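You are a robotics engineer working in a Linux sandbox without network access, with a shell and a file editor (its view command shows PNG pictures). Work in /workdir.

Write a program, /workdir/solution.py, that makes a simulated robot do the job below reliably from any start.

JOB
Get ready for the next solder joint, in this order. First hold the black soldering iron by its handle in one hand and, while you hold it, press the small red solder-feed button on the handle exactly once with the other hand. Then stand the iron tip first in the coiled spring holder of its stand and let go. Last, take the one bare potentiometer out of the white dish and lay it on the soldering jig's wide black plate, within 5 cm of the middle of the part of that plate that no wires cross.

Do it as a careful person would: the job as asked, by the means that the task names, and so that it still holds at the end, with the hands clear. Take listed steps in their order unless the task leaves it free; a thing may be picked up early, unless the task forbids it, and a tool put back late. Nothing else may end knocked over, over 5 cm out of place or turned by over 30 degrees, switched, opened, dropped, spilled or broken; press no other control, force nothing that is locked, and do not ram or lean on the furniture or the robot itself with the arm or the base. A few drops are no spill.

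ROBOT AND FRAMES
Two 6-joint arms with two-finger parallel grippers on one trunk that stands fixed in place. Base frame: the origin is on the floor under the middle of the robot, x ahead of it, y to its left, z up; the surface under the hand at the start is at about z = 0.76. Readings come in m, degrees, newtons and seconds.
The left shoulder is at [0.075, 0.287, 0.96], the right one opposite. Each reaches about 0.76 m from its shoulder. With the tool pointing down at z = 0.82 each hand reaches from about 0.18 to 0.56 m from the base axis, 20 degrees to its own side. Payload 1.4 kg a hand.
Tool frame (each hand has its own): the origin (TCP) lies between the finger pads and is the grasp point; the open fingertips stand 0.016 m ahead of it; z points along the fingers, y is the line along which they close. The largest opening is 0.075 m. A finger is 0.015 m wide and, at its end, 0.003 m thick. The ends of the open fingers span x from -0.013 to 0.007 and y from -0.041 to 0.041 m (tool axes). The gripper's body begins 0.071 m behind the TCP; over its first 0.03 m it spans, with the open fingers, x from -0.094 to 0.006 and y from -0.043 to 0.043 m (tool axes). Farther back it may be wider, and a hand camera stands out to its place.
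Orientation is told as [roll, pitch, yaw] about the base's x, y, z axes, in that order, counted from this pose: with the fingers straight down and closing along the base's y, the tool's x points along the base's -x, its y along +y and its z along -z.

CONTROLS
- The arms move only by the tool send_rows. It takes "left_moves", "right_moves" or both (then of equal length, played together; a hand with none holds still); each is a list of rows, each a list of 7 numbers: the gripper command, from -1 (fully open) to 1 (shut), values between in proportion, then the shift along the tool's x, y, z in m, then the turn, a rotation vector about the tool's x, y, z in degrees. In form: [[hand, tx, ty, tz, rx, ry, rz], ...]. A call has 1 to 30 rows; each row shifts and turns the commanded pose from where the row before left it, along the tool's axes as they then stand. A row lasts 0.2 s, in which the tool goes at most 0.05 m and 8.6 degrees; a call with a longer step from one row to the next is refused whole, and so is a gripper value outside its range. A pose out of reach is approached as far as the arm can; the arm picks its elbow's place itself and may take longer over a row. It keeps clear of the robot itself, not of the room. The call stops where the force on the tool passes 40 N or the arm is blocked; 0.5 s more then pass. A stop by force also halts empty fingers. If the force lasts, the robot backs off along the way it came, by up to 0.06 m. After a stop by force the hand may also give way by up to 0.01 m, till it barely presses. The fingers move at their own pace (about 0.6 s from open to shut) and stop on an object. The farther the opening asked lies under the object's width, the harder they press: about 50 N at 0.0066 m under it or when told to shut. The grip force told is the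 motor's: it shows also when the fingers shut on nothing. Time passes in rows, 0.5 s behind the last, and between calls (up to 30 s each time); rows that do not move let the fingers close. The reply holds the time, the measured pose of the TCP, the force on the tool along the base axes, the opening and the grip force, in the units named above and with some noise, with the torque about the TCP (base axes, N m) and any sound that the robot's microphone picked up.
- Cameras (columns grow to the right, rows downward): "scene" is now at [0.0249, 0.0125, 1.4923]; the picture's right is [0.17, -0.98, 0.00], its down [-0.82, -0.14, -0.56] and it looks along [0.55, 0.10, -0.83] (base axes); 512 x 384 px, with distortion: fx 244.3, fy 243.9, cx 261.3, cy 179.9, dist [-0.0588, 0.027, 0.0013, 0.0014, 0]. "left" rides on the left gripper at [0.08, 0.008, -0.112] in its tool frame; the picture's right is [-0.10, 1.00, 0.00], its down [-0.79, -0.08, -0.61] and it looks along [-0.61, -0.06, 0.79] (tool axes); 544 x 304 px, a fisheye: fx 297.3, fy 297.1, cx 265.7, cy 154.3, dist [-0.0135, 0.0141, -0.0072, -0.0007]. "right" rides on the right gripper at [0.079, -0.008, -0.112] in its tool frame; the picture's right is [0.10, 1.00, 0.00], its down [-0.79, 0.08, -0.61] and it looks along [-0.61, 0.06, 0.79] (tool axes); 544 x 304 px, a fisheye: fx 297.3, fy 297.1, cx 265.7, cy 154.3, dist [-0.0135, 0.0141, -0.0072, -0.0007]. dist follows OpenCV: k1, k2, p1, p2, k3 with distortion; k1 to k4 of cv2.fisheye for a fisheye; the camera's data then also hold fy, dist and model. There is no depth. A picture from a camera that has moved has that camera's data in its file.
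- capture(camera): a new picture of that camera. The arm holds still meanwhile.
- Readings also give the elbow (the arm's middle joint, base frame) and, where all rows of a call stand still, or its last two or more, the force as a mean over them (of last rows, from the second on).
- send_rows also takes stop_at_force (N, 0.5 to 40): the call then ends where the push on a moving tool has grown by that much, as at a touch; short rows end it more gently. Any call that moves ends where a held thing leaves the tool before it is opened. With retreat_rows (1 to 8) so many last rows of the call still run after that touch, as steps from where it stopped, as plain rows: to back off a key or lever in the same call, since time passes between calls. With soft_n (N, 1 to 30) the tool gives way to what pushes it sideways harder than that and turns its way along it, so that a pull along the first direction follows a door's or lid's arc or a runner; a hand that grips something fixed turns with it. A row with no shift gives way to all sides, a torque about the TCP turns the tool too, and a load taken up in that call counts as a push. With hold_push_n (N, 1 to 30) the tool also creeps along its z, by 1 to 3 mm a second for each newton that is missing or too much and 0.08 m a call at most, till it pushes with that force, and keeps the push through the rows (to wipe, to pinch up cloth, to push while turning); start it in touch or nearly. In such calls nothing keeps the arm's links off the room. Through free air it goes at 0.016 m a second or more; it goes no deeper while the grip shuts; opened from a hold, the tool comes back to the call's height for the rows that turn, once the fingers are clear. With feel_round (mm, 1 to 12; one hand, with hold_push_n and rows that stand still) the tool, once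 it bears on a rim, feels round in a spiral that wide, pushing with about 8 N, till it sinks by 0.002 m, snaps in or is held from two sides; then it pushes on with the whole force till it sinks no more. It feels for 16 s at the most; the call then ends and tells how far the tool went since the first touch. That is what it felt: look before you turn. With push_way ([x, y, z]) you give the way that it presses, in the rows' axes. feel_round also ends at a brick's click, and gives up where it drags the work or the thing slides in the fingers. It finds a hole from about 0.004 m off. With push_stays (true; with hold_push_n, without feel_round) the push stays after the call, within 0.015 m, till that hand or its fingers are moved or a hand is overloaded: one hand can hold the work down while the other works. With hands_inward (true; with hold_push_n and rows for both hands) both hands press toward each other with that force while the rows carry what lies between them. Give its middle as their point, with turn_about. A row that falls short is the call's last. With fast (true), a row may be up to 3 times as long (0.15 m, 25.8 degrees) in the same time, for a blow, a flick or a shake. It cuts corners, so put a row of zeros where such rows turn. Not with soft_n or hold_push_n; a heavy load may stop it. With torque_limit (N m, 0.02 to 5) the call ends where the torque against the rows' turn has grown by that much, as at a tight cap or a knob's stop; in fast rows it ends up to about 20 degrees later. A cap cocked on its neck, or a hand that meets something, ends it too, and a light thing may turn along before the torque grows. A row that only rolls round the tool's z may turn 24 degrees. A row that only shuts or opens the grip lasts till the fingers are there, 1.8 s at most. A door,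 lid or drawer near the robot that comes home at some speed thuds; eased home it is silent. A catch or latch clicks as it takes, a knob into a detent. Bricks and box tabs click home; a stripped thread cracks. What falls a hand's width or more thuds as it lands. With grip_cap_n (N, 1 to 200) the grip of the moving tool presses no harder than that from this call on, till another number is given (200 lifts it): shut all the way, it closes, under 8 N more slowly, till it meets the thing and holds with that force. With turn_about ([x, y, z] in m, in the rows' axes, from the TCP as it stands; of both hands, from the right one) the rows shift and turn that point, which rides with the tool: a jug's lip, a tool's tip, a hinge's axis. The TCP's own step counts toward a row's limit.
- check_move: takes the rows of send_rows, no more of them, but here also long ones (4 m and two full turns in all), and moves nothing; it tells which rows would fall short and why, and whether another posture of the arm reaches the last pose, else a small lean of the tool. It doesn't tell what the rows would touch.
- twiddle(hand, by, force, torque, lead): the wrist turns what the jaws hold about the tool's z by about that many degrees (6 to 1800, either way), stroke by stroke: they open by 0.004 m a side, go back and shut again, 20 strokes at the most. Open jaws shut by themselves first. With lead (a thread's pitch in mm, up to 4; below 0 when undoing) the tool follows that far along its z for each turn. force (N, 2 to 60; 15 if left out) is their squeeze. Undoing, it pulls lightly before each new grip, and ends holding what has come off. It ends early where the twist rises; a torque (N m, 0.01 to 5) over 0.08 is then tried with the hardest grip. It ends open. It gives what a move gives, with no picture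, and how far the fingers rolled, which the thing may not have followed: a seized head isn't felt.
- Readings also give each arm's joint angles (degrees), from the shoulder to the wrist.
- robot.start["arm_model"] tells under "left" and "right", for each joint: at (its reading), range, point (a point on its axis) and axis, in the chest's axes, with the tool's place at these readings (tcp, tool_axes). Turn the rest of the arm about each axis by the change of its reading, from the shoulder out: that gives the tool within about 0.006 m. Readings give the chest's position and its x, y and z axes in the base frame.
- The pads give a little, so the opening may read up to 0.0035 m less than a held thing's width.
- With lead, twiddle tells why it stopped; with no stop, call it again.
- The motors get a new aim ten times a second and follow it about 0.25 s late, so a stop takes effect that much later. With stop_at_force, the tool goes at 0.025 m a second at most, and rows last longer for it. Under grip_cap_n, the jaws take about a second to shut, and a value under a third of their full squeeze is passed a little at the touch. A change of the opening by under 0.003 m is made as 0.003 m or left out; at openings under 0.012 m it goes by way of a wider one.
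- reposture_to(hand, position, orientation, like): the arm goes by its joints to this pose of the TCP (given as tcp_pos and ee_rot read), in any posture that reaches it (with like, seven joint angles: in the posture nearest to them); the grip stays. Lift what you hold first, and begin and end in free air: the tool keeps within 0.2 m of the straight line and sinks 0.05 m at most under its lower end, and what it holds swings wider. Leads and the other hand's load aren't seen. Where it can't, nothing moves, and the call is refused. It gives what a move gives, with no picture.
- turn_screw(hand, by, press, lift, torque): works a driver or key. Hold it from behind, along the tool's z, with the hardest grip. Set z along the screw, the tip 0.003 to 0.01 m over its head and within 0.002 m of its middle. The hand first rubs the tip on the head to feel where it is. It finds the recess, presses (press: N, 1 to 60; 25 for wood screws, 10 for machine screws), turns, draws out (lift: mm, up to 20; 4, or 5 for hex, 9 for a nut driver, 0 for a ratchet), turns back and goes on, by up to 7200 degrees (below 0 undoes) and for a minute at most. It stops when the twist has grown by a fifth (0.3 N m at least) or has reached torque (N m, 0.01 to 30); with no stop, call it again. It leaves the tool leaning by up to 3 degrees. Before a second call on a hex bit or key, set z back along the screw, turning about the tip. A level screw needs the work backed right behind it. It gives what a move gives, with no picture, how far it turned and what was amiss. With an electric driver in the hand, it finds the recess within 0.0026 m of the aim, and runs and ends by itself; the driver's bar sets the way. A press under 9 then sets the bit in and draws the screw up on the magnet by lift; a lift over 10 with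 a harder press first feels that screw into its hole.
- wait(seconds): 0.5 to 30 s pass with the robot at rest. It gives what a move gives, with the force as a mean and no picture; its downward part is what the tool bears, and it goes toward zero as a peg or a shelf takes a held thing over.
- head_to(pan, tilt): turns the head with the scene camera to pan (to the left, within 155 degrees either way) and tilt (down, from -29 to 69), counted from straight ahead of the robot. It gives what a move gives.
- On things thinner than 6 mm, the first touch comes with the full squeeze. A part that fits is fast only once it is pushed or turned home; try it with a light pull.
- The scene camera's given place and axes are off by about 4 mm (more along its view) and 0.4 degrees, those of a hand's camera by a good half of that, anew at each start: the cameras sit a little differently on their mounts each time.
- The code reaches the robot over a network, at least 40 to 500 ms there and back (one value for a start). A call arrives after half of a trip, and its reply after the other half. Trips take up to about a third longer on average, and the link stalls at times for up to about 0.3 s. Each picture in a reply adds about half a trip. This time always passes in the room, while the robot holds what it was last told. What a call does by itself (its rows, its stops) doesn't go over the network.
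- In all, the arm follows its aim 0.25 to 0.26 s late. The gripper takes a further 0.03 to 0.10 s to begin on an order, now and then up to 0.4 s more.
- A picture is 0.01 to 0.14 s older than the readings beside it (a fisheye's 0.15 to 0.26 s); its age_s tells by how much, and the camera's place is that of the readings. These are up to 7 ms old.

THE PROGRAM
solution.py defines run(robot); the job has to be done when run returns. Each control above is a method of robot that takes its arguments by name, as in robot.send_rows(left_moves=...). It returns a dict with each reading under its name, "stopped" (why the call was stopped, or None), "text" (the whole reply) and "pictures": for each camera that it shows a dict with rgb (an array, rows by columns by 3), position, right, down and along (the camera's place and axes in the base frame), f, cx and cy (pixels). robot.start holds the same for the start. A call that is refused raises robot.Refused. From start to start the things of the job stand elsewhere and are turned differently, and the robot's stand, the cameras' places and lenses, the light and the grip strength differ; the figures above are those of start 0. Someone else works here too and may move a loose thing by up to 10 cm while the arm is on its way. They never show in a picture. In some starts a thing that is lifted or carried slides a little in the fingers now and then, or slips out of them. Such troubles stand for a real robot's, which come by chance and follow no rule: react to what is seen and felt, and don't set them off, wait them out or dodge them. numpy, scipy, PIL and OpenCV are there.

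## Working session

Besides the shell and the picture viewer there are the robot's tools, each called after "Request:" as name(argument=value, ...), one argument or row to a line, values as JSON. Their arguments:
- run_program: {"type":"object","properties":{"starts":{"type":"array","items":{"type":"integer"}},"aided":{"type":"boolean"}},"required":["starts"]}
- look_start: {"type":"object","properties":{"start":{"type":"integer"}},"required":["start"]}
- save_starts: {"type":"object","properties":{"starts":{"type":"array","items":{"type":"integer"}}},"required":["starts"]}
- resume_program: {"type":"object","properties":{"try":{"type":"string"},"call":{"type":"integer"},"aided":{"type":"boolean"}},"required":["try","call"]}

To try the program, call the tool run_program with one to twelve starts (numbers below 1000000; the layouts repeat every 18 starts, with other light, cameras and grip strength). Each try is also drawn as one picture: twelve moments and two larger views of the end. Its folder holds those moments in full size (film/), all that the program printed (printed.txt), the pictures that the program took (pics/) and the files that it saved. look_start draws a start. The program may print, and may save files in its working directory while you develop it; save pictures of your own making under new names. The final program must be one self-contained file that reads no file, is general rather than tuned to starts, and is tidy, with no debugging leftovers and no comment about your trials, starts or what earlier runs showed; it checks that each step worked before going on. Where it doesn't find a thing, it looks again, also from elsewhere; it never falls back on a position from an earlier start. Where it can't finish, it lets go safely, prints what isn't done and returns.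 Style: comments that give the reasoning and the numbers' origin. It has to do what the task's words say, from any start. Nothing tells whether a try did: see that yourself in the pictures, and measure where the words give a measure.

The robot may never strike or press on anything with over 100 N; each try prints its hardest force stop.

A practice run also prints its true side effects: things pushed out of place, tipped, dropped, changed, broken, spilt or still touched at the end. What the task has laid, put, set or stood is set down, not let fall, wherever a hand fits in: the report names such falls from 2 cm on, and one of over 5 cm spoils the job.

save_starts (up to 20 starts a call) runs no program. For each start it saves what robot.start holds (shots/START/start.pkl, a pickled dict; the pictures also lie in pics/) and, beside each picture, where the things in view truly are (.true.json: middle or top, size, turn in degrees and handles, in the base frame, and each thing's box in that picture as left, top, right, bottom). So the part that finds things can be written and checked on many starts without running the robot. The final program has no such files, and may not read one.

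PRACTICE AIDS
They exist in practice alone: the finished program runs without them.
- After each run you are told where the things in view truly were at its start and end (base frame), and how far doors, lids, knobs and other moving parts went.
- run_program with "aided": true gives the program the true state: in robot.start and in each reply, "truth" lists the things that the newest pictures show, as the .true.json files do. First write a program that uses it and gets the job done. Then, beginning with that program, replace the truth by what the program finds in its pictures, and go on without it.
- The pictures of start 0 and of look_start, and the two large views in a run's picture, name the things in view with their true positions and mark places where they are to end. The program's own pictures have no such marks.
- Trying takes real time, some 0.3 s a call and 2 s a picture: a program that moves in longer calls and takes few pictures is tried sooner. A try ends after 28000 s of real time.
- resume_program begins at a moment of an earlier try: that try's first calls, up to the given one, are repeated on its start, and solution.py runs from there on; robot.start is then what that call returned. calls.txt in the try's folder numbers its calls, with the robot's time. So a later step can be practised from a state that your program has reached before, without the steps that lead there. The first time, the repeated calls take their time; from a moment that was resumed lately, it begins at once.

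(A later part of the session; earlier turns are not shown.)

```bash
cd /workdir && cat src/a_geom.py src/c_motion.py
```

```text
"""Get ready for the next solder joint.

The right hand picks the iron up, the left presses its feed button once, the right stands the
iron in its coil, and the left moves the potentiometer from the dish to the jig's plate.

The head camera is coarse but true, so it says roughly where things are. The hands truly lie
millimetres and degrees from their readings, so each fine step is measured with a hand camera,
between the very two things that have to meet.
"""
import contextlib
import copy

import cv2
import numpy as np
from scipy.spatial.transform import Rotation

UP = np.array([0.0, 0.0, 1.0])

# Sizes and heights of the things (m), measured on the bench, whose top is at 0.76.
BENCH_Z = 0.76
IRON_Z = 0.771           # the lying iron's axis
BUTTON_OVER_AXIS = 0.013
BUTTON_LENGTH = 0.014    # along the iron; it is 0.008 wide
TIP_AHEAD = 0.114        # from the button's middle to the tip
MOUTH_Z = 0.842          # the coil's top turn
MOUTH_RADIUS = 0.013
COIL_DEPTH = 0.067       # from the mouth down to where the tip rests
POT_Z = 0.773            # the middle of the potentiometer's can, which is 0.014 wide
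DISH_Z = 0.763           # the dish's floor
PLATE_Z = 0.779

# The robot's hands, in tool axes.
FINGERTIP = np.array([-0.003, 0.0, 0.016])    # the middle of the shut fingers' end
FLANK = np.array([-0.002, -0.004, -0.001])     # the flat outside of one shut finger
HAND_CAMERA = np.array([0.08, 0.008, -0.112])
FULL_OPENING = 0.075


class Trouble(Exception):
    """A step didn't work out; the text says what was seen or felt."""


# ---------------------------------------------------------------------------- geometry

def unit(v):
    v = np.asarray(v, float)
    return v / np.linalg.norm(v, axis=-1, keepdims=True)


def flat(v):
    return np.asarray(v, float) * [1, 1, 0]


def level(degrees):
    """The level unit vector with this heading."""
    return np.array([np.cos(np.radians(degrees)), np.sin(np.radians(degrees)), 0.0])


def heading(v):
    return np.degrees(np.arctan2(v[1], v[0]))


def turned(axis, degrees):
    return cv2.Rodrigues(unit(axis) * np.radians(degrees))[0]


def turn_between(a, b):
    """The rotation vector (degrees, in a's axes) that takes orientation a to b."""
    return Rotation.from_matrix(a.T @ b).as_rotvec(degrees=True)


def tool_axes(ahead, above, angle):
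    """Tool axes with the fingers `angle` off `ahead`, away from `above`, the camera ahead."""
    c, s = np.cos(np.radians(angle)), np.sin(np.radians(angle))
    x, z = s * ahead + c * above, c * ahead - s * above
    return np.column_stack([x, np.cross(z, x), z])


class Picture:
    """A picture with its camera's lens and place."""

    def __init__(self, data):
        self.rgb = np.asarray(data["rgb"], np.float32)
        self.place = np.array(data["position"], float)
        self.axes = np.array([data["right"], data["down"], data["along"]], float).T
        self.focal = np.array([data["f"], data["fy"]])
        self.centre = np.array([data["cx"], data["cy"]])
        self.dist = np.array(data["dist"], float)
        self.fisheye = data["model"] == "fisheye"
        self.free = np.ones(self.rgb.shape[:2], np.float32)

    def hide_hand(self, tcp, axes, gap):
        """Mark the pixels that the camera's own fingers and gripper body fill."""
        for side in (-1, 1):
            # A finger is a wedge, from its end to the gripper's body; 2 mm are added all round.
            corners = [(x, side * (gap / 2 + y), z) for z, xs, ys in (
                (0.019, (-0.012, 0.007), (-0.002, 0.006)),
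                (-0.055, (-0.05, 0.007), (-0.002, 0.034))) for x in xs for y in ys]
            outline = self.pixel(tcp + np.array(corners) @ axes.T)
            cv2.fillConvexPoly(self.free, cv2.convexHull(np.int32(outline)), 0)
        self.free[int(self.pixel(tcp + axes @ [0, 0, -0.055])[1]):, 80:-80] = 0

    def _bend(self, ideal):
        """The lens: ideal image coordinates (angles, for a fisheye) to distorted ones."""
        a, b = ideal[..., 0], ideal[..., 1]
        r2 = a * a + b * b
        if self.fisheye:
            return ideal * np.polyval([*self.dist[::-1], 1], r2)[..., None]
        k1, k2, p1, p2, k3 = self.dist
        gain = np.polyval([k3, k2, k1, 1], r2)
        return np.stack([a * gain + 2 * p1 * a * b + p2 * (r2 + 2 * a * a),
                         b * gain + 2 * p2 * a * b + p1 * (r2 + 2 * b * b)], -1)

    def pixel(self, points):
        seen = (np.asarray(points, float) - self.place) @ self.axes
        across, depth = seen[..., :2], seen[..., 2:]
        if self.fisheye:
            radius = np.linalg.norm(across, axis=-1, keepdims=True) + 1e-12
            ideal = across * np.arctan2(radius, depth) / radius
        else:
            ideal = across / np.maximum(depth, 1e-3)
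        return self._bend(ideal) * self.focal + self.centre

    def ray(self, pixels):
        bent = (np.asarray(pixels, float) - self.centre) / self.focal
        ideal = bent.copy()
        for _ in range(8):
            ideal += bent - self._bend(ideal)
        radius = np.linalg.norm(ideal, axis=-1, keepdims=True) + 1e-12
        depth = radius / np.tan(radius) if self.fisheye else np.ones_like(radius)
        return unit(np.concatenate([ideal, depth], -1)) @ self.axes.T

    def at_height(self, pixels, z):
        """Where the pixels' rays meet the level z."""
        ray = self.ray(pixels)
        return self.place + ray * (z - self.place[2]) / ray[..., 2:]

    def anchor(self, seen_at, true_place):
        """Turn the camera's axes so that what it sees at one place comes to lie at the other."""
        seen, true = unit(seen_at - self.place), unit(true_place - self.place)
        self.axes = cv2.Rodrigues(np.cross(seen, true))[0] @ self.axes

    def sample(self, points):
        """The colours at a grid of points, and how freely each is seen (0 to 1)."""
        at = np.clip(self.pixel(points), -9, 9999).astype(np.float32)
        return [cv2.remap(image, at[..., 0], at[..., 1], cv2.INTER_LINEAR)
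                for image in (self.rgb, self.free)]


# ------------------------------------------------------------------------------ motion

class Arm:
    """One arm: its latest readings and its kinematics. A pose is (TCP, tool axes)."""

    JOINTS = [0, 1, 3, 4, 5, 6]    # the third of the seven readings is a dummy

    def __init__(self, rig, side):
        self.rig, self.side = rig, side
        self.grip = -1.0
        model = rig.reading["arm_model"][side]
        chest = np.array(rig.reading["chest position"])
        self.zero, self.limits, points, directions = (
            np.array(model[key], float)[self.JOINTS] for key in ("at", "range", "point", "axis"))
        self.points, self.directions = points + chest, unit(directions)
        self.rest = (np.array(model["tcp"]) + chest,
                     Rotation.from_matrix(np.array(model["tool_axes"]).T).as_matrix())

    def _read(self, name):
        return np.array(self.rig.reading[f"{self.side}_{name}"], float)

    @property
    def tcp(self):
        return self._read("tcp_pos")

    @property
    def axes(self):
        turn = Rotation.from_euler("xyz", self._read("ee_rot"), degrees=True)
        return turn.as_matrix() @ np.diag([-1.0, 1.0, -1.0])

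    @property
    def gap(self):
        return float(self._read("finger_gap"))

    @property
    def joints(self):
        return self._read("joint angles")[self.JOINTS]

    def set_opening(self, gap):
        """The opening that the following rows ask for; 0 shuts the fingers."""
        self.grip = 1 - 2 * gap / FULL_OPENING

    def _chain(self, joints):
        turn, shift, points, directions = np.eye(3), np.zeros(3), [], []
        for point, direction, angle in zip(self.points, self.directions, joints - self.zero):
            points.append(turn @ point + shift)
            directions.append(turn @ direction)
            own = turned(direction, angle)
            turn, shift = turn @ own, shift + turn @ (point - own @ point)
        return turn @ self.rest[0] + shift, turn @ self.rest[1], np.array(points), np.array(directions)

    def pose_at(self, joints):
        return self._chain(joints)[:2]

    def tipped(self, pose, drop):
        """The pose after the wrist's pitch joint alone has lowered the TCP by `drop`."""
        _, _, points, directions = self._chain(self.joints)
        tcp, axes = pose
        lever, hinge = (axes @ (v @ self.axes) for v in (self.tcp - points[3], directions[3]))
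        turn = turned(hinge, np.degrees(-drop / np.cross(hinge, lever)[2]))
        return tcp - lever + turn @ lever, turn @ axes

    def solve(self, pose):
        """Elbow-up joint angles for a pose (damped least squares), or None."""
        joints = np.array([10.0, 30.0, 90.0, 30.0, 90.0, 0.0])
        for _ in range(40):
            tcp, axes, points, directions = self._chain(joints)
            # A radian of turn weighs as 0.2 m, the hand's length.
            error = np.r_[pose[0] - tcp, 0.2 * cv2.Rodrigues(pose[1] @ axes.T)[0].ravel()]
            if np.linalg.norm(error) < 3e-4:
                return joints
            slope = np.r_[np.cross(directions, tcp - points).T, 0.2 * directions.T]
            step = np.linalg.solve(slope.T @ slope + 1e-4 * np.eye(6), slope.T @ error)
            step *= min(1.0, 0.4 / abs(step).max())
            joints = np.clip(joints + np.degrees(step), *(self.limits + [2, -2]).T)
        return None

    def strain(self, *poses):
        """0 for poses that are held at ease, more near a joint's end, infinite out of reach.

        With the elbow bent by under 60 degrees the arm hunts about its aim by up to 0.01 m.
        """
        worst = 0.0
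        for pose in poses:
            joints = self.solve(pose)
            if joints is None:
                return np.inf
            spare = abs(joints[:, None] - self.limits).min()
            worst = max(worst, max(65 - joints[2], 0) / 10 + max(12 - spare, 0) / 5)
        return worst


def easiest(options, strain):
    """The option with the least sum of its own cost and its strain; options are (cost, option)."""
    best, least = None, np.inf
    for cost, option in sorted(options, key=lambda pair: pair[0]):
        if cost >= least:
            break
        total = cost + strain(option)
        if total < least:
            best, least = option, total
    if best is None:
        raise Trouble("that place is out of reach")
    return best


class Rig:
    """The robot: moves, pictures and what it hears."""

    # Swung out to the sides and high, the arms leave the head a free view of the bench.
    PARKED = np.array([-45.0, 0.0, 100.0, 75.0, 90.0, 0.0])

    def __init__(self, robot):
        self.robot, self.reading = robot, robot.start
        self.left, self.right = Arm(self, "left"), Arm(self, "right")
        self.head = np.array(robot.start["pictures"]["scene"]["position"])
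        self.clicks = 0

    def _note(self, reply):
        self.reading = reply
        self.clicks += sum(line.count("click") for line in reply["text"].splitlines()
                           if "heard" in line)
        return reply["stopped"]

    def wait(self, seconds=0.5):
        self._note(self.robot.wait(seconds=seconds))

    def head_to(self, pan, tilt):
        if abs(np.array(self.reading["head pan, tilt"]) - [pan, tilt]).max() > 1:
            self._note(self.robot.head_to(pan=pan, tilt=tilt))

    def follow(self, paths, **options):
        """Play a list of poses for each arm, a row a pose. Returns why it stopped, or None.

        Rows are steps from the commanded pose. Counting them from the measured pose makes up
        for the arm's standing off its command.
        """
        moves = {}
        for arm, path in paths.items():
            path = [(arm.tcp, arm.axes), *path]
            moves[f"{arm.side}_moves"] = [
                [float(v) for v in (arm.grip, *a[1].T @ (b[0] - a[0]), *turn_between(a[1], b[1]))]
                for a, b in zip(path, path[1:])]
        for first in range(0, len(path) - 1, 30):
            part = {name: rows[first:first + 30] for name, rows in moves.items()}
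            stopped = self._note(self.robot.send_rows(**part, **options))
            if stopped:
                return stopped
        return None

    def tip(self, arm, drop, rows):
        """Lower the hand by its wrist's pitch joint alone, or raise it if `drop` is below 0."""
        pose = arm.tcp, arm.axes
        return self.follow({arm: [arm.tipped(pose, drop * (k + 1) / rows) for k in range(rows)]})

    def _travel(self, ways, step, **options):
        """Follow each arm's way, a function from 0..1 to poses, in rows of at most `step`."""
        rows = 1
        for way in ways.values():
            marks = [way(s) for s in np.linspace(0, 1, 21)]
            for a, b in zip(marks, marks[1:]):
                # 7 degrees a row stay under the limit of 8.6.
                need = max(np.linalg.norm(b[0] - a[0]) / step,
                           np.linalg.norm(turn_between(a[1], b[1])) / 7)
                rows = max(rows, int(np.ceil(20 * need)))
        return self.follow({arm: [way((k + 1) / rows) for k in range(rows)]
                            for arm, way in ways.items()}, **options)

    def glide(self, arm, tcp, axes=None, step=0.025, **options):
        """Go straight to a pose. Returns why it stopped, or None."""
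        here, now = arm.tcp, arm.axes
        turn = turn_between(now, now if axes is None else axes)
        return self._travel({arm: lambda s: (
            here + s * (tcp - here), now @ Rotation.from_rotvec(s * turn, degrees=True).as_matrix())},
            step, **options)

    def move(self, arm, tcp, axes=None, step=0.025):
        """Glide through what should be free air."""
        stopped = self.glide(arm, tcp, axes, step)
        if stopped:
            raise Trouble(f"the {arm.side} hand was stopped: {stopped}")

    def place(self, arm, tcp, axes=None):
        """Move, and once more if friction has left the hand over 2 mm off.

        The soft wrist overshoots quick steps by 0.005 and more, so these are slow.
        """
        axes = arm.axes if axes is None else axes
        self.move(arm, tcp, axes, 0.008)
        if np.linalg.norm(arm.tcp - tcp) > 0.002:
            self.move(arm, tcp, axes, 0.004)

    def swing(self, goals):
        """Take arms far, joint by joint, never dipping below the lower end of the way."""
        def way_of(arm, goal):
            start, end = arm.joints, goal if isinstance(goal, np.ndarray) else arm.solve(goal)
            if end is None:
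                raise Trouble(f"the {arm.side} hand can't reach that place")
            lowest = min(arm.tcp[2], arm.pose_at(end)[0][2])

            def way(s):
                tcp, axes = arm.pose_at(start + s * (end - start))
                return np.maximum(tcp, [-9, -9, lowest]), axes
            return way
        stopped = self._travel({arm: way_of(arm, goal) for arm, goal in goals.items()}, 0.035)
        if stopped:
            raise Trouble(f"the arms were stopped: {stopped}")

    def rise(self, arm, z):
        """Straight up to this height. Friction eats up to 0.02 of a move that turns back."""
        for _ in range(2):
            if arm.tcp[2] < z - 0.005:
                self.move(arm, flat(arm.tcp) + UP * z)

    def park(self, *arms):
        away = [arm for arm in arms if abs(arm.joints - self.PARKED).max() > 10]
        for arm in away:
            self.rise(arm, 0.89)    # the fingertips then clear the coil and the tape roll
        if away:
            self.swing({arm: self.PARKED for arm in away})

    def touch_down(self, arm, expected):
        """Lower the hand till it rests lightly on something, with the TCP near this height.

        Joint friction drowns a light touch in the force reading, but not in the height: two
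        steps of 0.0022 lower a free hand by 0.002 and more, a resting one by under 0.001.
        The arm is so soft that these steps press with about 2 N.
        """
        highest = expected + 0.012    # the hand truly hangs up to 0.01 under its reading
        if arm.tcp[2] > highest + 0.008:
            self.move(arm, flat(arm.tcp) + UP * (highest + 0.005), step=0.003)
        heights = [arm.tcp[2]]
        while heights[-1] > expected - 0.009:
            self.move(arm, arm.tcp - 0.0022 * UP)
            heights.append(arm.tcp[2])
            # Until the hand is under way, the steps may only be taking up the joints' friction.
            steps = 2 if heights[-1] < min(highest, heights[0] - 0.003) else 8
            if len(heights) > steps and heights[-1 - steps] - heights[-1] < 0.0014:
                break
        log("creep", np.round((np.array(heights) - expected) * 1000, 1))
        if heights[-1] > highest:
            raise Trouble(f"the {arm.side} hand met something on its way down")

    def fingers(self, arm, gap, **options):
        """Open or shut on the spot; a single still row lasts till the fingers are there."""
        arm.set_opening(gap)
        self.follow({arm: [(arm.tcp, arm.axes)]}, **options)

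    def look(self, arm=None):
        """A picture of the head or of a hand."""
        if arm is None:
            return Picture(self.robot.capture(camera="scene")["pictures"]["scene"])
        # A hand's picture is older than its pose and is far off it while the arm still creeps.
        # So it is only trusted when the one before shows the same.
        before = None
        for _ in range(8):
            picture = Picture(self.robot.capture(camera=arm.side)["pictures"][arm.side])
            picture.hide_hand(arm.tcp, arm.axes, arm.gap)
            if before is not None and np.median(np.hypot(*flow(before, picture).T)) < 2.0:
                break
            before = picture
            self.wait()
        return picture
```

```bash
cd /workdir && cat src/d_job.py
```

```text
# --------------------------------------------------------------------------------- job

HEAD_POSES = [(0, 55), (-20, 60), (20, 60), (0, 45)]    # pan and tilt; the first shows all


def survey(rig, find, what):
    """Find something in the head's picture, from other angles too."""
    for pan, tilt in HEAD_POSES:
        rig.head_to(pan, tilt)
        found = find(rig.look())
        if found is not None:
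            return found
    raise Trouble(f"the head doesn't see {what}")


def iron_on_bench(picture):
    for button, degrees in find_irons(bench_view(picture, IRON_Z + BUTTON_OVER_AXIS, 0.002)):
        if button[1] < 0.2:    # within the right arm's reach
            return button, degrees
    return None


def mouth_on_bench(picture):
    return find_mouth(bench_view(picture, MOUTH_Z, 0.002))


class CoilWatch:
    """The head's and the left hand's camera, both at rest, watch the iron come into the coil."""

    def __init__(self, rig, room):
        """The left fingers keep `room` (m) from the head's line of sight to the coil."""
        self.rig, self.mouth = rig, survey(rig, mouth_on_bench, "the coil")
        aside = unit(np.cross(UP, self.mouth - rig.head))

        def post(degrees, distance):
            """The camera looks down at the mouth by 28 degrees. With the fingers 41 degrees off
            upright, 0.15 above the mouth show between them."""
            axes = tool_axes(-level(degrees), UP, 90 + 41)
            sight = level(degrees) * np.cos(np.radians(28)) - UP * np.sin(np.radians(28))
            return self.mouth - distance * sight - axes @ HAND_CAMERA, axes

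        def strain(pose):
            ends = pose[0] + (FINGERTIP + np.outer([-1, 1], [0, 0.041, 0])) @ pose[1].T
            return rig.left.strain(pose) if min((ends - self.mouth) @ aside) > room else np.inf

        # The wider the angle between the two lines of sight, the better they fix a place.
        pose = easiest([((70 - angle) / 15 + (distance - 0.25) * 15,
                         post(heading(self.mouth) - angle, distance))
                        for angle in (40, 45, 50, 60, 70)
                        for distance in (0.25, 0.275, 0.3, 0.35, 0.4)], strain)
        log("post", pose[0], rig.left.solve(pose))
        rig.left.set_opening(FULL_OPENING)
        rig.swing({rig.left: pose})
        self.empty = [rig.look(rig.left), rig.look()]
        for picture, slack in zip(self.empty, (12.0, 1.0)):
            # Both cameras see the mouth: that takes out the error of each one's direction.
            picture.anchor(self._mouth_in(picture, slack), self.mouth)

    def _mouth_in(self, picture, slack):
        """A point on the line of sight to the mouth, at most `slack` degrees off the expected one."""
        expected = unit(self.mouth - picture.place)
        # To a camera that points some degrees off, the mouth has its true size on another level.
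        for rise in (0.0, 0.025, -0.025):
            seen = find_mouth(TopView(picture, self.mouth, 0.09, MOUTH_Z + rise, 0.001))
            if seen is not None and unit(seen - picture.place) @ expected > np.cos(np.radians(slack)):
                return seen
        raise Trouble("the coil is no longer where it was")

    def _again(self, empty):
        """A new picture from the same place, with the corrected axes of the empty one."""
        new, picture = self.rig.look(self.rig.left if empty.fisheye else None), copy.copy(empty)
        picture.rgb = new.rgb
        if empty.fisheye:
            picture.centre = empty.centre + np.median(flow(empty, new), 0)
        return picture

    def held_iron(self, height, left):
        """Where the iron's axis passes the mouth, its lean, and its tip's height over the mouth."""
        sights = []
        for empty, reach in zip(self.empty, (0.04, 0.03)):
            picture = self._again(empty)
            if empty.fisheye and height > 0:
                self._mouth_in(picture, 2.0)
            sights.append(sight_iron(empty, picture, self.mouth, height, reach, left, 0.13))
            height = sights[0][3]
        across, offsets, leans, heights, matches = (np.array(v) for v in zip(*sights))
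        offset, lean = (np.r_[np.linalg.solve(across[:, :2], v), 0] for v in (offsets, leans))
        # An iron beyond the mouth looks higher than it is; its middle is what was matched.
        sight = self.mouth - self.empty[0].place
        beyond = (offset + lean * (height + 0.06)) @ flat(sight) / (flat(sight) @ flat(sight))
        height += beyond * sight[2]
        log("measure", (offset * 1000).round(1), np.degrees(lean).round(1), height, "match", matches.round(2), heights)
        self.rig.debug("measure")
        # An iron matches by 0.7 and more, stray changes by under 0.4.
        if matches.min() < 0.5:
            raise Trouble("the iron isn't seen over the coil")
        return offset, lean, height

    def iron_stands(self, left):
        """Whether a camera sees the handle rise from the coil. One is enough, since the other
        may have it before something black."""
        for empty in self.empty[::-1]:
            _, offset, lean, height, match = sight_iron(empty, self._again(empty), self.mouth,
                                                        -COIL_DEPTH, 0.02, left, 0.19)
            log("stands", offset, np.degrees(lean), height, match)
            if match > 0.5 and abs(offset) < 0.03:
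                return True
        return False


class IronJob:
    """Pick the iron up, press its button and stand it in the coil."""

    NAME = "pressing the iron's button and standing it in its coil"
    # The iron is held behind its button, so that the other hand gets at that. The fingers lean
    # 67 degrees off the tip, the camera on the tip's side: only so can the wrist stand it up.
    BEHIND, ANGLE = 0.035, 67
    AHEAD, ABOVE = tool_axes(level(0), UP, ANGLE)[[0, 2]]    # the iron's directions in tool axes

    def __init__(self, rig):
        self.rig, self.hand = rig, rig.right
        self.lay = None    # the hand's pose where it took the iron
        self.gripped = False
        self.presses = 0
        self.room = 0.025  # for the watch on the coil: its radius and the left hand's error

    def axes(self, degrees):
        """The hand's axes for a level iron with this heading."""
        return tool_axes(level(degrees), UP, self.ANGLE)

    def holding(self):
        return self.gripped and 0.015 < self.hand.gap < 0.032    # handle and hose: 0.025

    def check_hold(self):
        if not self.holding():
            raise Trouble("the iron is not in the hand")

    def attempt(self):
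        if not self.holding():
            self.pick()
        if not self.presses:
            self.press()
        self.stand()

    def _seen_below(self, button, degrees, slack):
        """Find the iron again with the hand's camera, near where it should be."""
        view = TopView(self.rig.look(self.hand), button, slack + 0.03, IRON_Z + BUTTON_OVER_AXIS,
                       0.001)
        for place, found in find_irons(view, degrees + np.arange(-60.0, 60.0, 1.0)):
            if np.linalg.norm(place - button) < slack:
                return place, found
        raise Trouble("the iron is no longer where it was")

    def _button_in_hand(self):
        """The button as the hand's camera sees it: its pixels, and its place in tool axes."""
        hand = self.hand
        picture, above = self.rig.look(hand), hand.axes @ self.ABOVE
        # With the fingertips on the bench the button's top lies 0.006 over the TCP.
        expected = hand.tcp + hand.axes @ (self.BEHIND * self.AHEAD + 0.006 * self.ABOVE)
        mask = red_spot(picture, expected, 90)
        if mask is None:
            self.gripped = False    # fingers that don't shut may only have caught the hose
            raise Trouble("the right hand doesn't see the button")
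        ray = picture.ray(pixels_of(mask).mean(0))
        button = picture.place + ray * ((expected - picture.place) @ above) / (ray @ above)
        return mask, (button - hand.tcp) @ hand.axes

    def pick(self):
        rig, hand = self.rig, self.hand
        rig.park(rig.left, hand)
        button, degrees = survey(rig, iron_on_bench, "the iron")
        log("head iron", button, degrees)

        def over(height, ahead=0.0):
            """The pose over the grasp; the jaws turn the iron a little if the wrist can't."""
            # Handle and feed hose together have their middle 0.003 left of the button.
            tcp = (flat(button) + (ahead - self.BEHIND) * level(degrees)
                   + 0.003 * level(degrees + 90) + UP * (BENCH_Z + 0.018 + height))
            return easiest([(abs(turn) / 2, (tcp, self.axes(degrees + turn)))
                            for turn in range(-20, 21, 4)], hand.strain)

        hand.set_opening(0.055)
        rig.swing({hand: over(0.11, 0.05)})
        button, degrees = self._seen_below(button, degrees, 0.13)
        log("look iron", button, degrees)
        for _ in range(4):
            aim = button
            rig.move(hand, *over(0.045))
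            button, degrees = self._seen_below(button, degrees, 0.06)
            log("hover iron", button, degrees)
            if np.linalg.norm(button - aim) < 0.015:
                break
        rig.place(hand, *over(0.035))
        rig.touch_down(hand, over(0.0)[0][2])
        _, button = self._button_in_hand()
        log("before grip", button @ self.AHEAD, button[1])
        if abs(button @ self.AHEAD - self.BEHIND) > 0.012 or abs(button[1] - 0.003) > 0.013:
            raise Trouble("the handle is not between the fingers")
        rig.fingers(hand, 0.0)
        log("gap", hand.gap)
        self.gripped, self.lay = True, (hand.tcp, hand.axes)
        self.check_hold()
        rig.rise(hand, 0.86)
        self.check_hold()

    def press(self):
        rig, holder, presser = self.rig, self.hand, self.rig.left

        def presser_side(degrees):
            """From the iron's left, 68 degrees off its tip, which is easy for both wrists."""
            return level(degrees + 68)

        def presser_axes(degrees):
            """Shut fingers across the iron, one flank down, the camera toward the tip.

            A fingertip's edge would dig into the button and catch on it; the flat flank doesn't.
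            It slopes by 11 degrees, so it is nearly level when the fingers dip by 17.
            """
            side = presser_side(degrees)
            return tool_axes(-side * np.cos(np.radians(17)) - UP * np.sin(np.radians(17)),
                             np.cross(side, UP), 0)

        def strain(option):
            tcp, degrees = option
            return (holder.strain((tcp, self.axes(degrees)))
                    + presser.strain((tcp + self.BEHIND * level(degrees), presser_axes(degrees))))

        # The iron stays low and near the clear place where it lay, in case it slips, but far
        # enough out for the left wrist to pass the trunk.
        near = np.array([max(self.lay[0][0], 0.35), self.lay[0][1], 0.88])
        tcp, degrees = easiest([(15 * np.hypot(x, y) + abs(degrees - 80) / 30,
                                 (near + [x, y, 0], degrees))
                                for x in (0.0, 0.03) for y in (0.0, 0.04, 0.08, 0.12)
                                for degrees in (70, 80, 90)], strain)
        log("press at", tcp, degrees, strain((tcp, degrees)))
        rig.move(holder, tcp, self.axes(degrees))
        self.check_hold()

        whole, in_hand = self._button_in_hand()
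        button = holder.tcp + holder.axes @ in_hand
        side, axes = presser_side(degrees), presser_axes(degrees)
        log("in hand", in_hand, "button", button)

        def aim_again():
            """The left camera gives the line to the button; how far along it is kept as it was."""
            picture = rig.look(presser)
            mask = red_spot(picture, button, 70)
            if mask is None:
                raise Trouble("the left hand doesn't see the button")
            ray = picture.ray(pixels_of(mask).mean(0))
            return picture.place + ray * (ray @ (button - picture.place)), ray

        presser.set_opening(0.0)
        rig.swing({presser: (button + 0.08 * side + 0.10 * UP - axes @ FINGERTIP, axes)})
        rig.move(presser, button + 0.045 * side + 0.05 * UP - axes @ FINGERTIP, axes)
        button, ray = aim_again()
        log("left sees", button, ray)
        # The right camera looks squarely at the button. The fingertip creeps along the left
        # camera's line till it hides part of the button from there: that gives the missing depth.
        button = button - 0.012 * ray
        for _ in range(10):
            rig.place(presser, button + 0.028 * UP - axes @ FINGERTIP, axes)
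            self.check_hold()
            button, ray = aim_again()
            red = redness(cv2.GaussianBlur(rig.look(holder).rgb, (0, 0), 0.8)) > 0.2
            hidden = 1 - red[whole].mean()
            tip = presser.tcp + presser.axes @ FINGERTIP
            log("hover", (tip - button) * 1000, "share", hidden)
            if hidden < 0.12:
                button = button + 0.01 * ray
                continue
            short = BUTTON_LENGTH * (0.5 - hidden)
            button = button + ray * ((tip - button) @ side - short) / (ray @ side)
            if hidden < 0.88:
                break
        else:
            raise Trouble("the fingertip didn't come over the button")

        self._stroke(button, axes)
        self._withdraw_left()

    def _stroke(self, button, axes):
        """One press, made by the wrist's pitch joint alone.

        A wrist that is pushed back by the button gives way in jerks, and the button springs out
        and clicks again. A wrist that does the pushing is kept from going back by its friction.
        """
        rig, presser = self.rig, self.rig.left
        heard = rig.clicks
        touch = button + 0.005 * UP - axes @ FLANK, axes    # the button is seen by its side
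        rig.place(presser, *presser.tipped(touch, -0.02))
        self.check_hold()
        # The button is at its stop when the wrist is told 0.012 past the touch; the rest is for
        # play and error. At 0.014 m/s the hand doesn't bounce off it.
        drop = presser.tcp[2] - touch[0][2] + 0.028
        log("stroke", button, drop)
        rig.tip(presser, drop, 17)
        if rig.clicks == heard:
            rig.tip(presser, 0.012, 5)
        rig.tip(presser, -drop - 0.012, 5)
        self.presses = rig.clicks - heard
        log("clicks", self.presses)
        if not self.presses:
            raise Trouble("the button didn't click")

    def _withdraw_left(self):
        left = self.rig.left
        if abs(left.joints - self.rig.PARKED).max() > 10:
            self.rig.move(left, left.tcp - 0.08 * left.axes[:, 2] + 0.05 * UP)
            self.rig.park(left)

    def _wait_aside(self):
        """Hold the iron level over the place where it lay, out of the cameras' way to the coil."""
        rig, hand = self.rig, self.hand
        aside = flat(self.lay[0]) + UP * 0.87, self.lay[1]
        if (hand.axes @ self.AHEAD)[2] < -0.5:
            rig.rise(hand, MOUTH_Z + 0.2)    # the tip, 0.15 under the TCP, then clears the coil
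            rig.swing({hand: (aside[0] + UP * 0.06, aside[1])})
        rig.move(hand, *aside)

    def stand(self):
        rig, hand = self.rig, self.hand
        self._wait_aside()
        self.check_hold()
        self.room += 0.015    # so that a further attempt looks from elsewhere
        watch = CoilWatch(rig, self.room - 0.015)
        tip = self._button_in_hand()[1] - BUTTON_OVER_AXIS * self.ABOVE + TIP_AHEAD * self.AHEAD

        def tip_over(height, axes):
            return watch.mouth + UP * height - axes @ tip, axes

        # Fingers that point about 45 degrees to the left leave the head a view of the iron.
        axes = easiest([(abs(degrees - 45) / 20, tool_axes(-UP, -level(degrees), self.ANGLE))
                        for degrees in range(15, 80, 10)],
                       lambda axes: hand.strain(tip_over(-COIL_DEPTH, axes), tip_over(0.04, axes)))
        log("upright", hand.solve(tip_over(0.04, axes)), hand.solve(tip_over(-COIL_DEPTH, axes)))
        # Turn it upright on the way, high enough for the tip to pass over everything.
        goal = tip_over(0.06, axes)[0]
        rig.rise(hand, 0.93)
        rig.swing({hand: (flat(hand.tcp + goal) / 2 + UP * goal[2], axes)})
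        self.check_hold()
        rig.move(hand, goal, axes)
        height = 0.04
        rig.move(hand, *tip_over(height, axes), 0.008)

        def left():
            return -hand.axes[:, 1]

        def astray(offset, shunned=0.003):
            """The feed tube stands out to the left, so the barrel belongs right of the middle."""
            return offset + shunned * flat(left())

        for _ in range(6):
            self.check_hold()
            offset, lean, height = watch.held_iron(height, left())
            if np.linalg.norm(astray(offset)) < 0.004 and np.linalg.norm(lean) < 0.1:
                break
            # Right the iron about its tip, and bring that over the mouth.
            goal = hand.tcp + hand.axes @ tip - astray(offset) - lean * height + UP * (0.025 - height)
            axes = cv2.Rodrigues(np.cross(lean, UP) * 0.7)[0] @ hand.axes
            rig.place(hand, goal - axes @ tip, axes)
            height = 0.025
        else:
            raise Trouble("the iron's tip didn't come over the coil's mouth")

        def tip_z():
            return (hand.tcp + hand.axes @ tip)[2]

        # In along the iron's own axis, at first only so far that both cameras see the barrel.
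        mouth_z = tip_z() - height
        rig.glide(hand, hand.tcp - astray(offset) - (UP + lean) * (height + 0.03), step=0.004,
                  stop_at_force=15)
        self.check_hold()
        offset, lean, height = watch.held_iron(tip_z() - mouth_z, left())
        if np.linalg.norm(offset) > MOUTH_RADIUS + 0.002:
            raise Trouble("the iron's tip went beside the coil")
        # The wrist is too soft to feel the floor without levering at the loose stand. So the rest
        # goes by the readings, from the mean of the two measured heights. The hose's nut reaches
        # 0.016 to the left, and passes the rim with the barrel 0.005 right of the middle.
        floor = (mouth_z + tip_z() - height) / 2 - COIL_DEPTH
        rig.glide(hand, hand.tcp - astray(offset, 0.005) - UP * (tip_z() - floor) / 3, step=0.004,
                  stop_at_force=15)
        rig.glide(hand, hand.tcp - UP * (tip_z() - floor), step=0.004, stop_at_force=15)
        log("short", tip_z() - floor, rig.reading["right_wrist_force"])
        self.rig.debug("short")
        self.check_hold()
        # If the nut does rest on the rim, 0.014 short, it slides in as soon as the iron is free.
        if tip_z() > floor + 0.02:
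            raise Trouble("the iron doesn't go down in the coil")
        side = left()
        self.gripped = False
        rig.fingers(hand, FULL_OPENING)
        rig.move(hand, hand.tcp - 0.08 * hand.axes[:, 2], step=0.012)
        rig.park(hand)
        if not watch.iron_stands(side):
            raise Trouble("the iron isn't seen standing in the coil")

    def back_off(self):
        """After trouble: both hands clear, ready for another attempt."""
        rig, hand = self.rig, self.hand
        self._withdraw_left()
        if self.holding():
            return
        self.gripped = False
        if hand.grip > 0.9 and hand.gap > 0.003 and hand.tcp[2] > self.lay[0][2] + 0.05:
            # What is still caught is let go low, yet with the fingers clear of a lying button.
            self._wait_aside()
            rig.move(hand, self.lay[0] + 0.04 * UP, step=0.008)
        rig.fingers(hand, FULL_OPENING)
        rig.park(hand)

    def give_up(self):
        """Lay the iron back where it lay."""
        if self.holding():
            self._wait_aside()
            self.rig.touch_down(self.hand, self.lay[0][2])
            self.rig.fingers(self.hand, 0.055)
        self.rig.park(self.hand)


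class PotJob:
    """Take the potentiometer out of the dish and lay it on the plate."""

    NAME = "laying the potentiometer on the jig's plate"
    # Its speck includes the shaft. With the speck here, in tool axes, the pads cover the can.
    SPECK = np.array([-0.004, 0.0, 0.013])
    CARRY = 0.035    # over the dish's floor, whose rim is 0.018 high

    def __init__(self, rig):
        self.rig, self.hand = rig, rig.left
        rig.park(rig.left, rig.right)
        rig.head_to(*HEAD_POSES[0])
        self.untouched = rig.look()    # tells later which specks are new
        self.last = None               # where the potentiometer last was
        self.taken = None              # the hand's pose where it took the potentiometer
        self.over_ground = None        # the TCP's height over the ground there

    def axes(self, place, heights):
        """Fingers down and across the shaft, leaning away from the shoulder as far as need be."""
        def leaning(degrees):
            return (turned(np.cross(place - self.hand.points[0], UP), degrees)
                    @ tool_axes(level(90), UP, 90))
        return easiest([(degrees / 8, leaning(degrees)) for degrees in range(0, 41, 5)],
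                       lambda axes: self.hand.strain(*[(place + UP * h, axes) for h in heights]))

    def holding(self):
        return self.hand.grip > 0.9 and 0.004 < self.hand.gap < 0.028    # the can is 0.014 wide

    def check_hold(self):
        if not self.holding():
            raise Trouble("the potentiometer is not in the hand")

    def attempt(self):
        if not self.holding():
            self.pick()
        self.lay()

    def _likely_places(self, picture):
        """The specks in the dish, then new ones near where the potentiometer last was; or None."""
        places, near = [], self.last
        # Only the left arm's side is searched; sheets of paper elsewhere look much like a dish.
        dish = find_dish(TopView(picture, (0.47, 0.3), (0.33, 0.28), DISH_Z + 0.008, 0.003))
        if dish is not None:
            middle, degrees = dish
            near = middle if near is None else near
            places = [place for place, _ in find_pots(picture, middle, 0.08)
                      if abs((place - middle) @ level(degrees)) < 0.067
                      and abs((place - middle) @ level(degrees + 90)) < 0.042][:2]
        if near is not None:
            then = find_pots(self.untouched, near, 0.17)
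            places += [place for place, score in find_pots(picture, near, 0.15)
                       if not any(np.linalg.norm(place - old) < 0.012 and was > score / 2
                                  for old, was in then)][:3]
        return places or None

    @staticmethod
    def _seen_below(picture, pot, slack):
        """The potentiometer in the hand's picture, near where it should be; or None."""
        found = find_pots(picture, pot, slack, pot[2])
        log("specks", [(p.round(4).tolist(), round(float(q), 2)) for p, q in found])
        return min((place for place, score in found if score > 0.3),
                   key=lambda place: np.linalg.norm(place - pot), default=None)

    def _find(self):
        """Bring the hand over the potentiometer. Returns its place and the ground's height."""
        rig, hand = self.rig, self.hand
        rig.park(hand, rig.right)
        hand.set_opening(0.06)
        for guess in survey(rig, self._likely_places, "the potentiometer"):
            log("head pot", guess)
            try:
                axes = self.axes(guess, (0.0, 0.09))
            except Trouble:
                continue
            rig.swing({hand: (guess + UP * 0.09, axes)})
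            picture = rig.look(hand)
            ground = PLATE_Z if plate_below(picture, guess) else DISH_Z    # after a slip, either
            pot = self._seen_below(picture, guess + UP * (ground - DISH_Z), 0.04)
            if pot is not None:
                return pot, ground
        raise Trouble("the left hand doesn't see the potentiometer")

    def pick(self):
        rig, hand = self.rig, self.hand
        self.last, ground = self._find()
        axes = self.axes(self.last, (0.0, 0.04))

        def tcp_height(gap):
            """With the lower fingertip on the ground."""
            return ground + max(-(axes @ (FINGERTIP + [0, y, 0]))[2]
                                for y in (-gap / 2 - 0.003, gap / 2 + 0.003))

        def astray():
            return flat(self.last - hand.tcp - hand.axes @ self.SPECK)

        # Down in stages, with a look after each. Never up: the wrist would swing 0.01 aside.
        hand.set_opening(0.04)
        for clear, step, slack in ((0.045, 0.008, 0.01), (0.028, 0.004, 0.005), (0.014, 0.003, 0.003)):
            for _ in range(5):
                height = min(tcp_height(0.04) + clear, hand.tcp[2])
                rig.move(hand, flat(self.last - axes @ self.SPECK) + UP * height, axes, step)
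                pot = self._seen_below(rig.look(hand), self.last, 0.025)
                if pot is None:
                    raise Trouble("the potentiometer is no longer where it was")
                self.last = pot
                log("stage", clear, round((hand.tcp[2] - tcp_height(0.04)) * 1000, 1), astray() * 1000)
                if np.linalg.norm(astray()) < slack:
                    break
        if np.linalg.norm(astray()) > 0.006:
            raise Trouble("the fingers didn't come round the potentiometer")
        # A finger that rests on the light dish drags it along, so most of the closing comes first.
        # It is gentle, since a hard pinch on the round can would flick it away.
        rig.fingers(hand, 0.026, grip_cap_n=7)
        rig.touch_down(hand, tcp_height(0.026))
        for force in (7, 25):
            rig.fingers(hand, 0.0, grip_cap_n=force)
            log("gap", hand.gap)
            self.check_hold()
        self.taken, self.over_ground = (hand.tcp, hand.axes), hand.tcp[2] - ground
        rig.rise(hand, DISH_Z + self.over_ground + self.CARRY)
        self.check_hold()

    def _set_down(self, height):
        rig, hand = self.rig, self.hand
        rig.touch_down(hand, height)
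        self.check_hold()
        self.last = hand.tcp
        # Wide enough for the fingers to pass it when the wrist swings aside on the way up.
        rig.fingers(hand, 0.045)
        rig.park(hand)

    def lay(self):
        rig, hand = self.rig, self.hand
        goal = survey(rig, find_plate, "the jig's plate")
        axes = self.axes(goal, (0.015, 0.05))
        rig.move(hand, flat(goal) + UP * (DISH_Z + self.over_ground + self.CARRY), axes, 0.015)
        self.check_hold()
        log("over plate", goal, hand.tcp, hand.gap)
        if not plate_below(rig.look(hand), hand.tcp + hand.axes @ self.SPECK):
            raise Trouble("the jig's plate is no longer where it was")
        self._set_down(PLATE_Z + self.over_ground)

        def laid(picture):
            middle = find_plate(picture)
            found = [] if middle is None else find_pots(picture, middle, 0.04, PLATE_Z + 0.008)
            log("laid", middle, found)
            return True if any(score > 0.15 for _, score in found) else None

        survey(rig, laid, "the potentiometer in the middle of the plate")

    def back_off(self):
        """After trouble: the hand out of the head's view, ready for another attempt."""
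        rig, hand = self.rig, self.hand
        if self.holding():
            rig.rise(hand, self.taken[0][2] + self.CARRY)
            rig.move(hand, flat(self.taken[0]) + UP * hand.tcp[2], self.taken[1], 0.015)
            return
        if hand.grip > 0.9:
            self.last = hand.tcp
        rig.fingers(hand, 0.04)
        rig.park(hand)

    def give_up(self):
        """Put the potentiometer back where it lay."""
        if self.holding():
            self._set_down(self.taken[0][2])


def carry_out(job, refused):
    """Attempt a job a few times; None when it is done, else what went wrong last."""
    for _ in range(7):
        try:
            return job.attempt()
        except (Trouble, refused) as trouble:
            reason = trouble
        print(f"While {job.NAME}: {reason}.")
        with contextlib.suppress(Trouble, refused):
            job.back_off()
    with contextlib.suppress(Trouble, refused):
        job.give_up()
    return reason


def run(robot):
    rig = Rig(robot)
    iron, pot = IronJob(rig), PotJob(rig)
    for job in (iron, pot):
        reason = carry_out(job, robot.Refused)
        if reason is not None:
            print(f"Not done: {job.NAME}, since {reason}.")
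    if iron.presses != 1:
        print(f"Not done: one press of the feed button; it clicked {iron.presses} times.")
```

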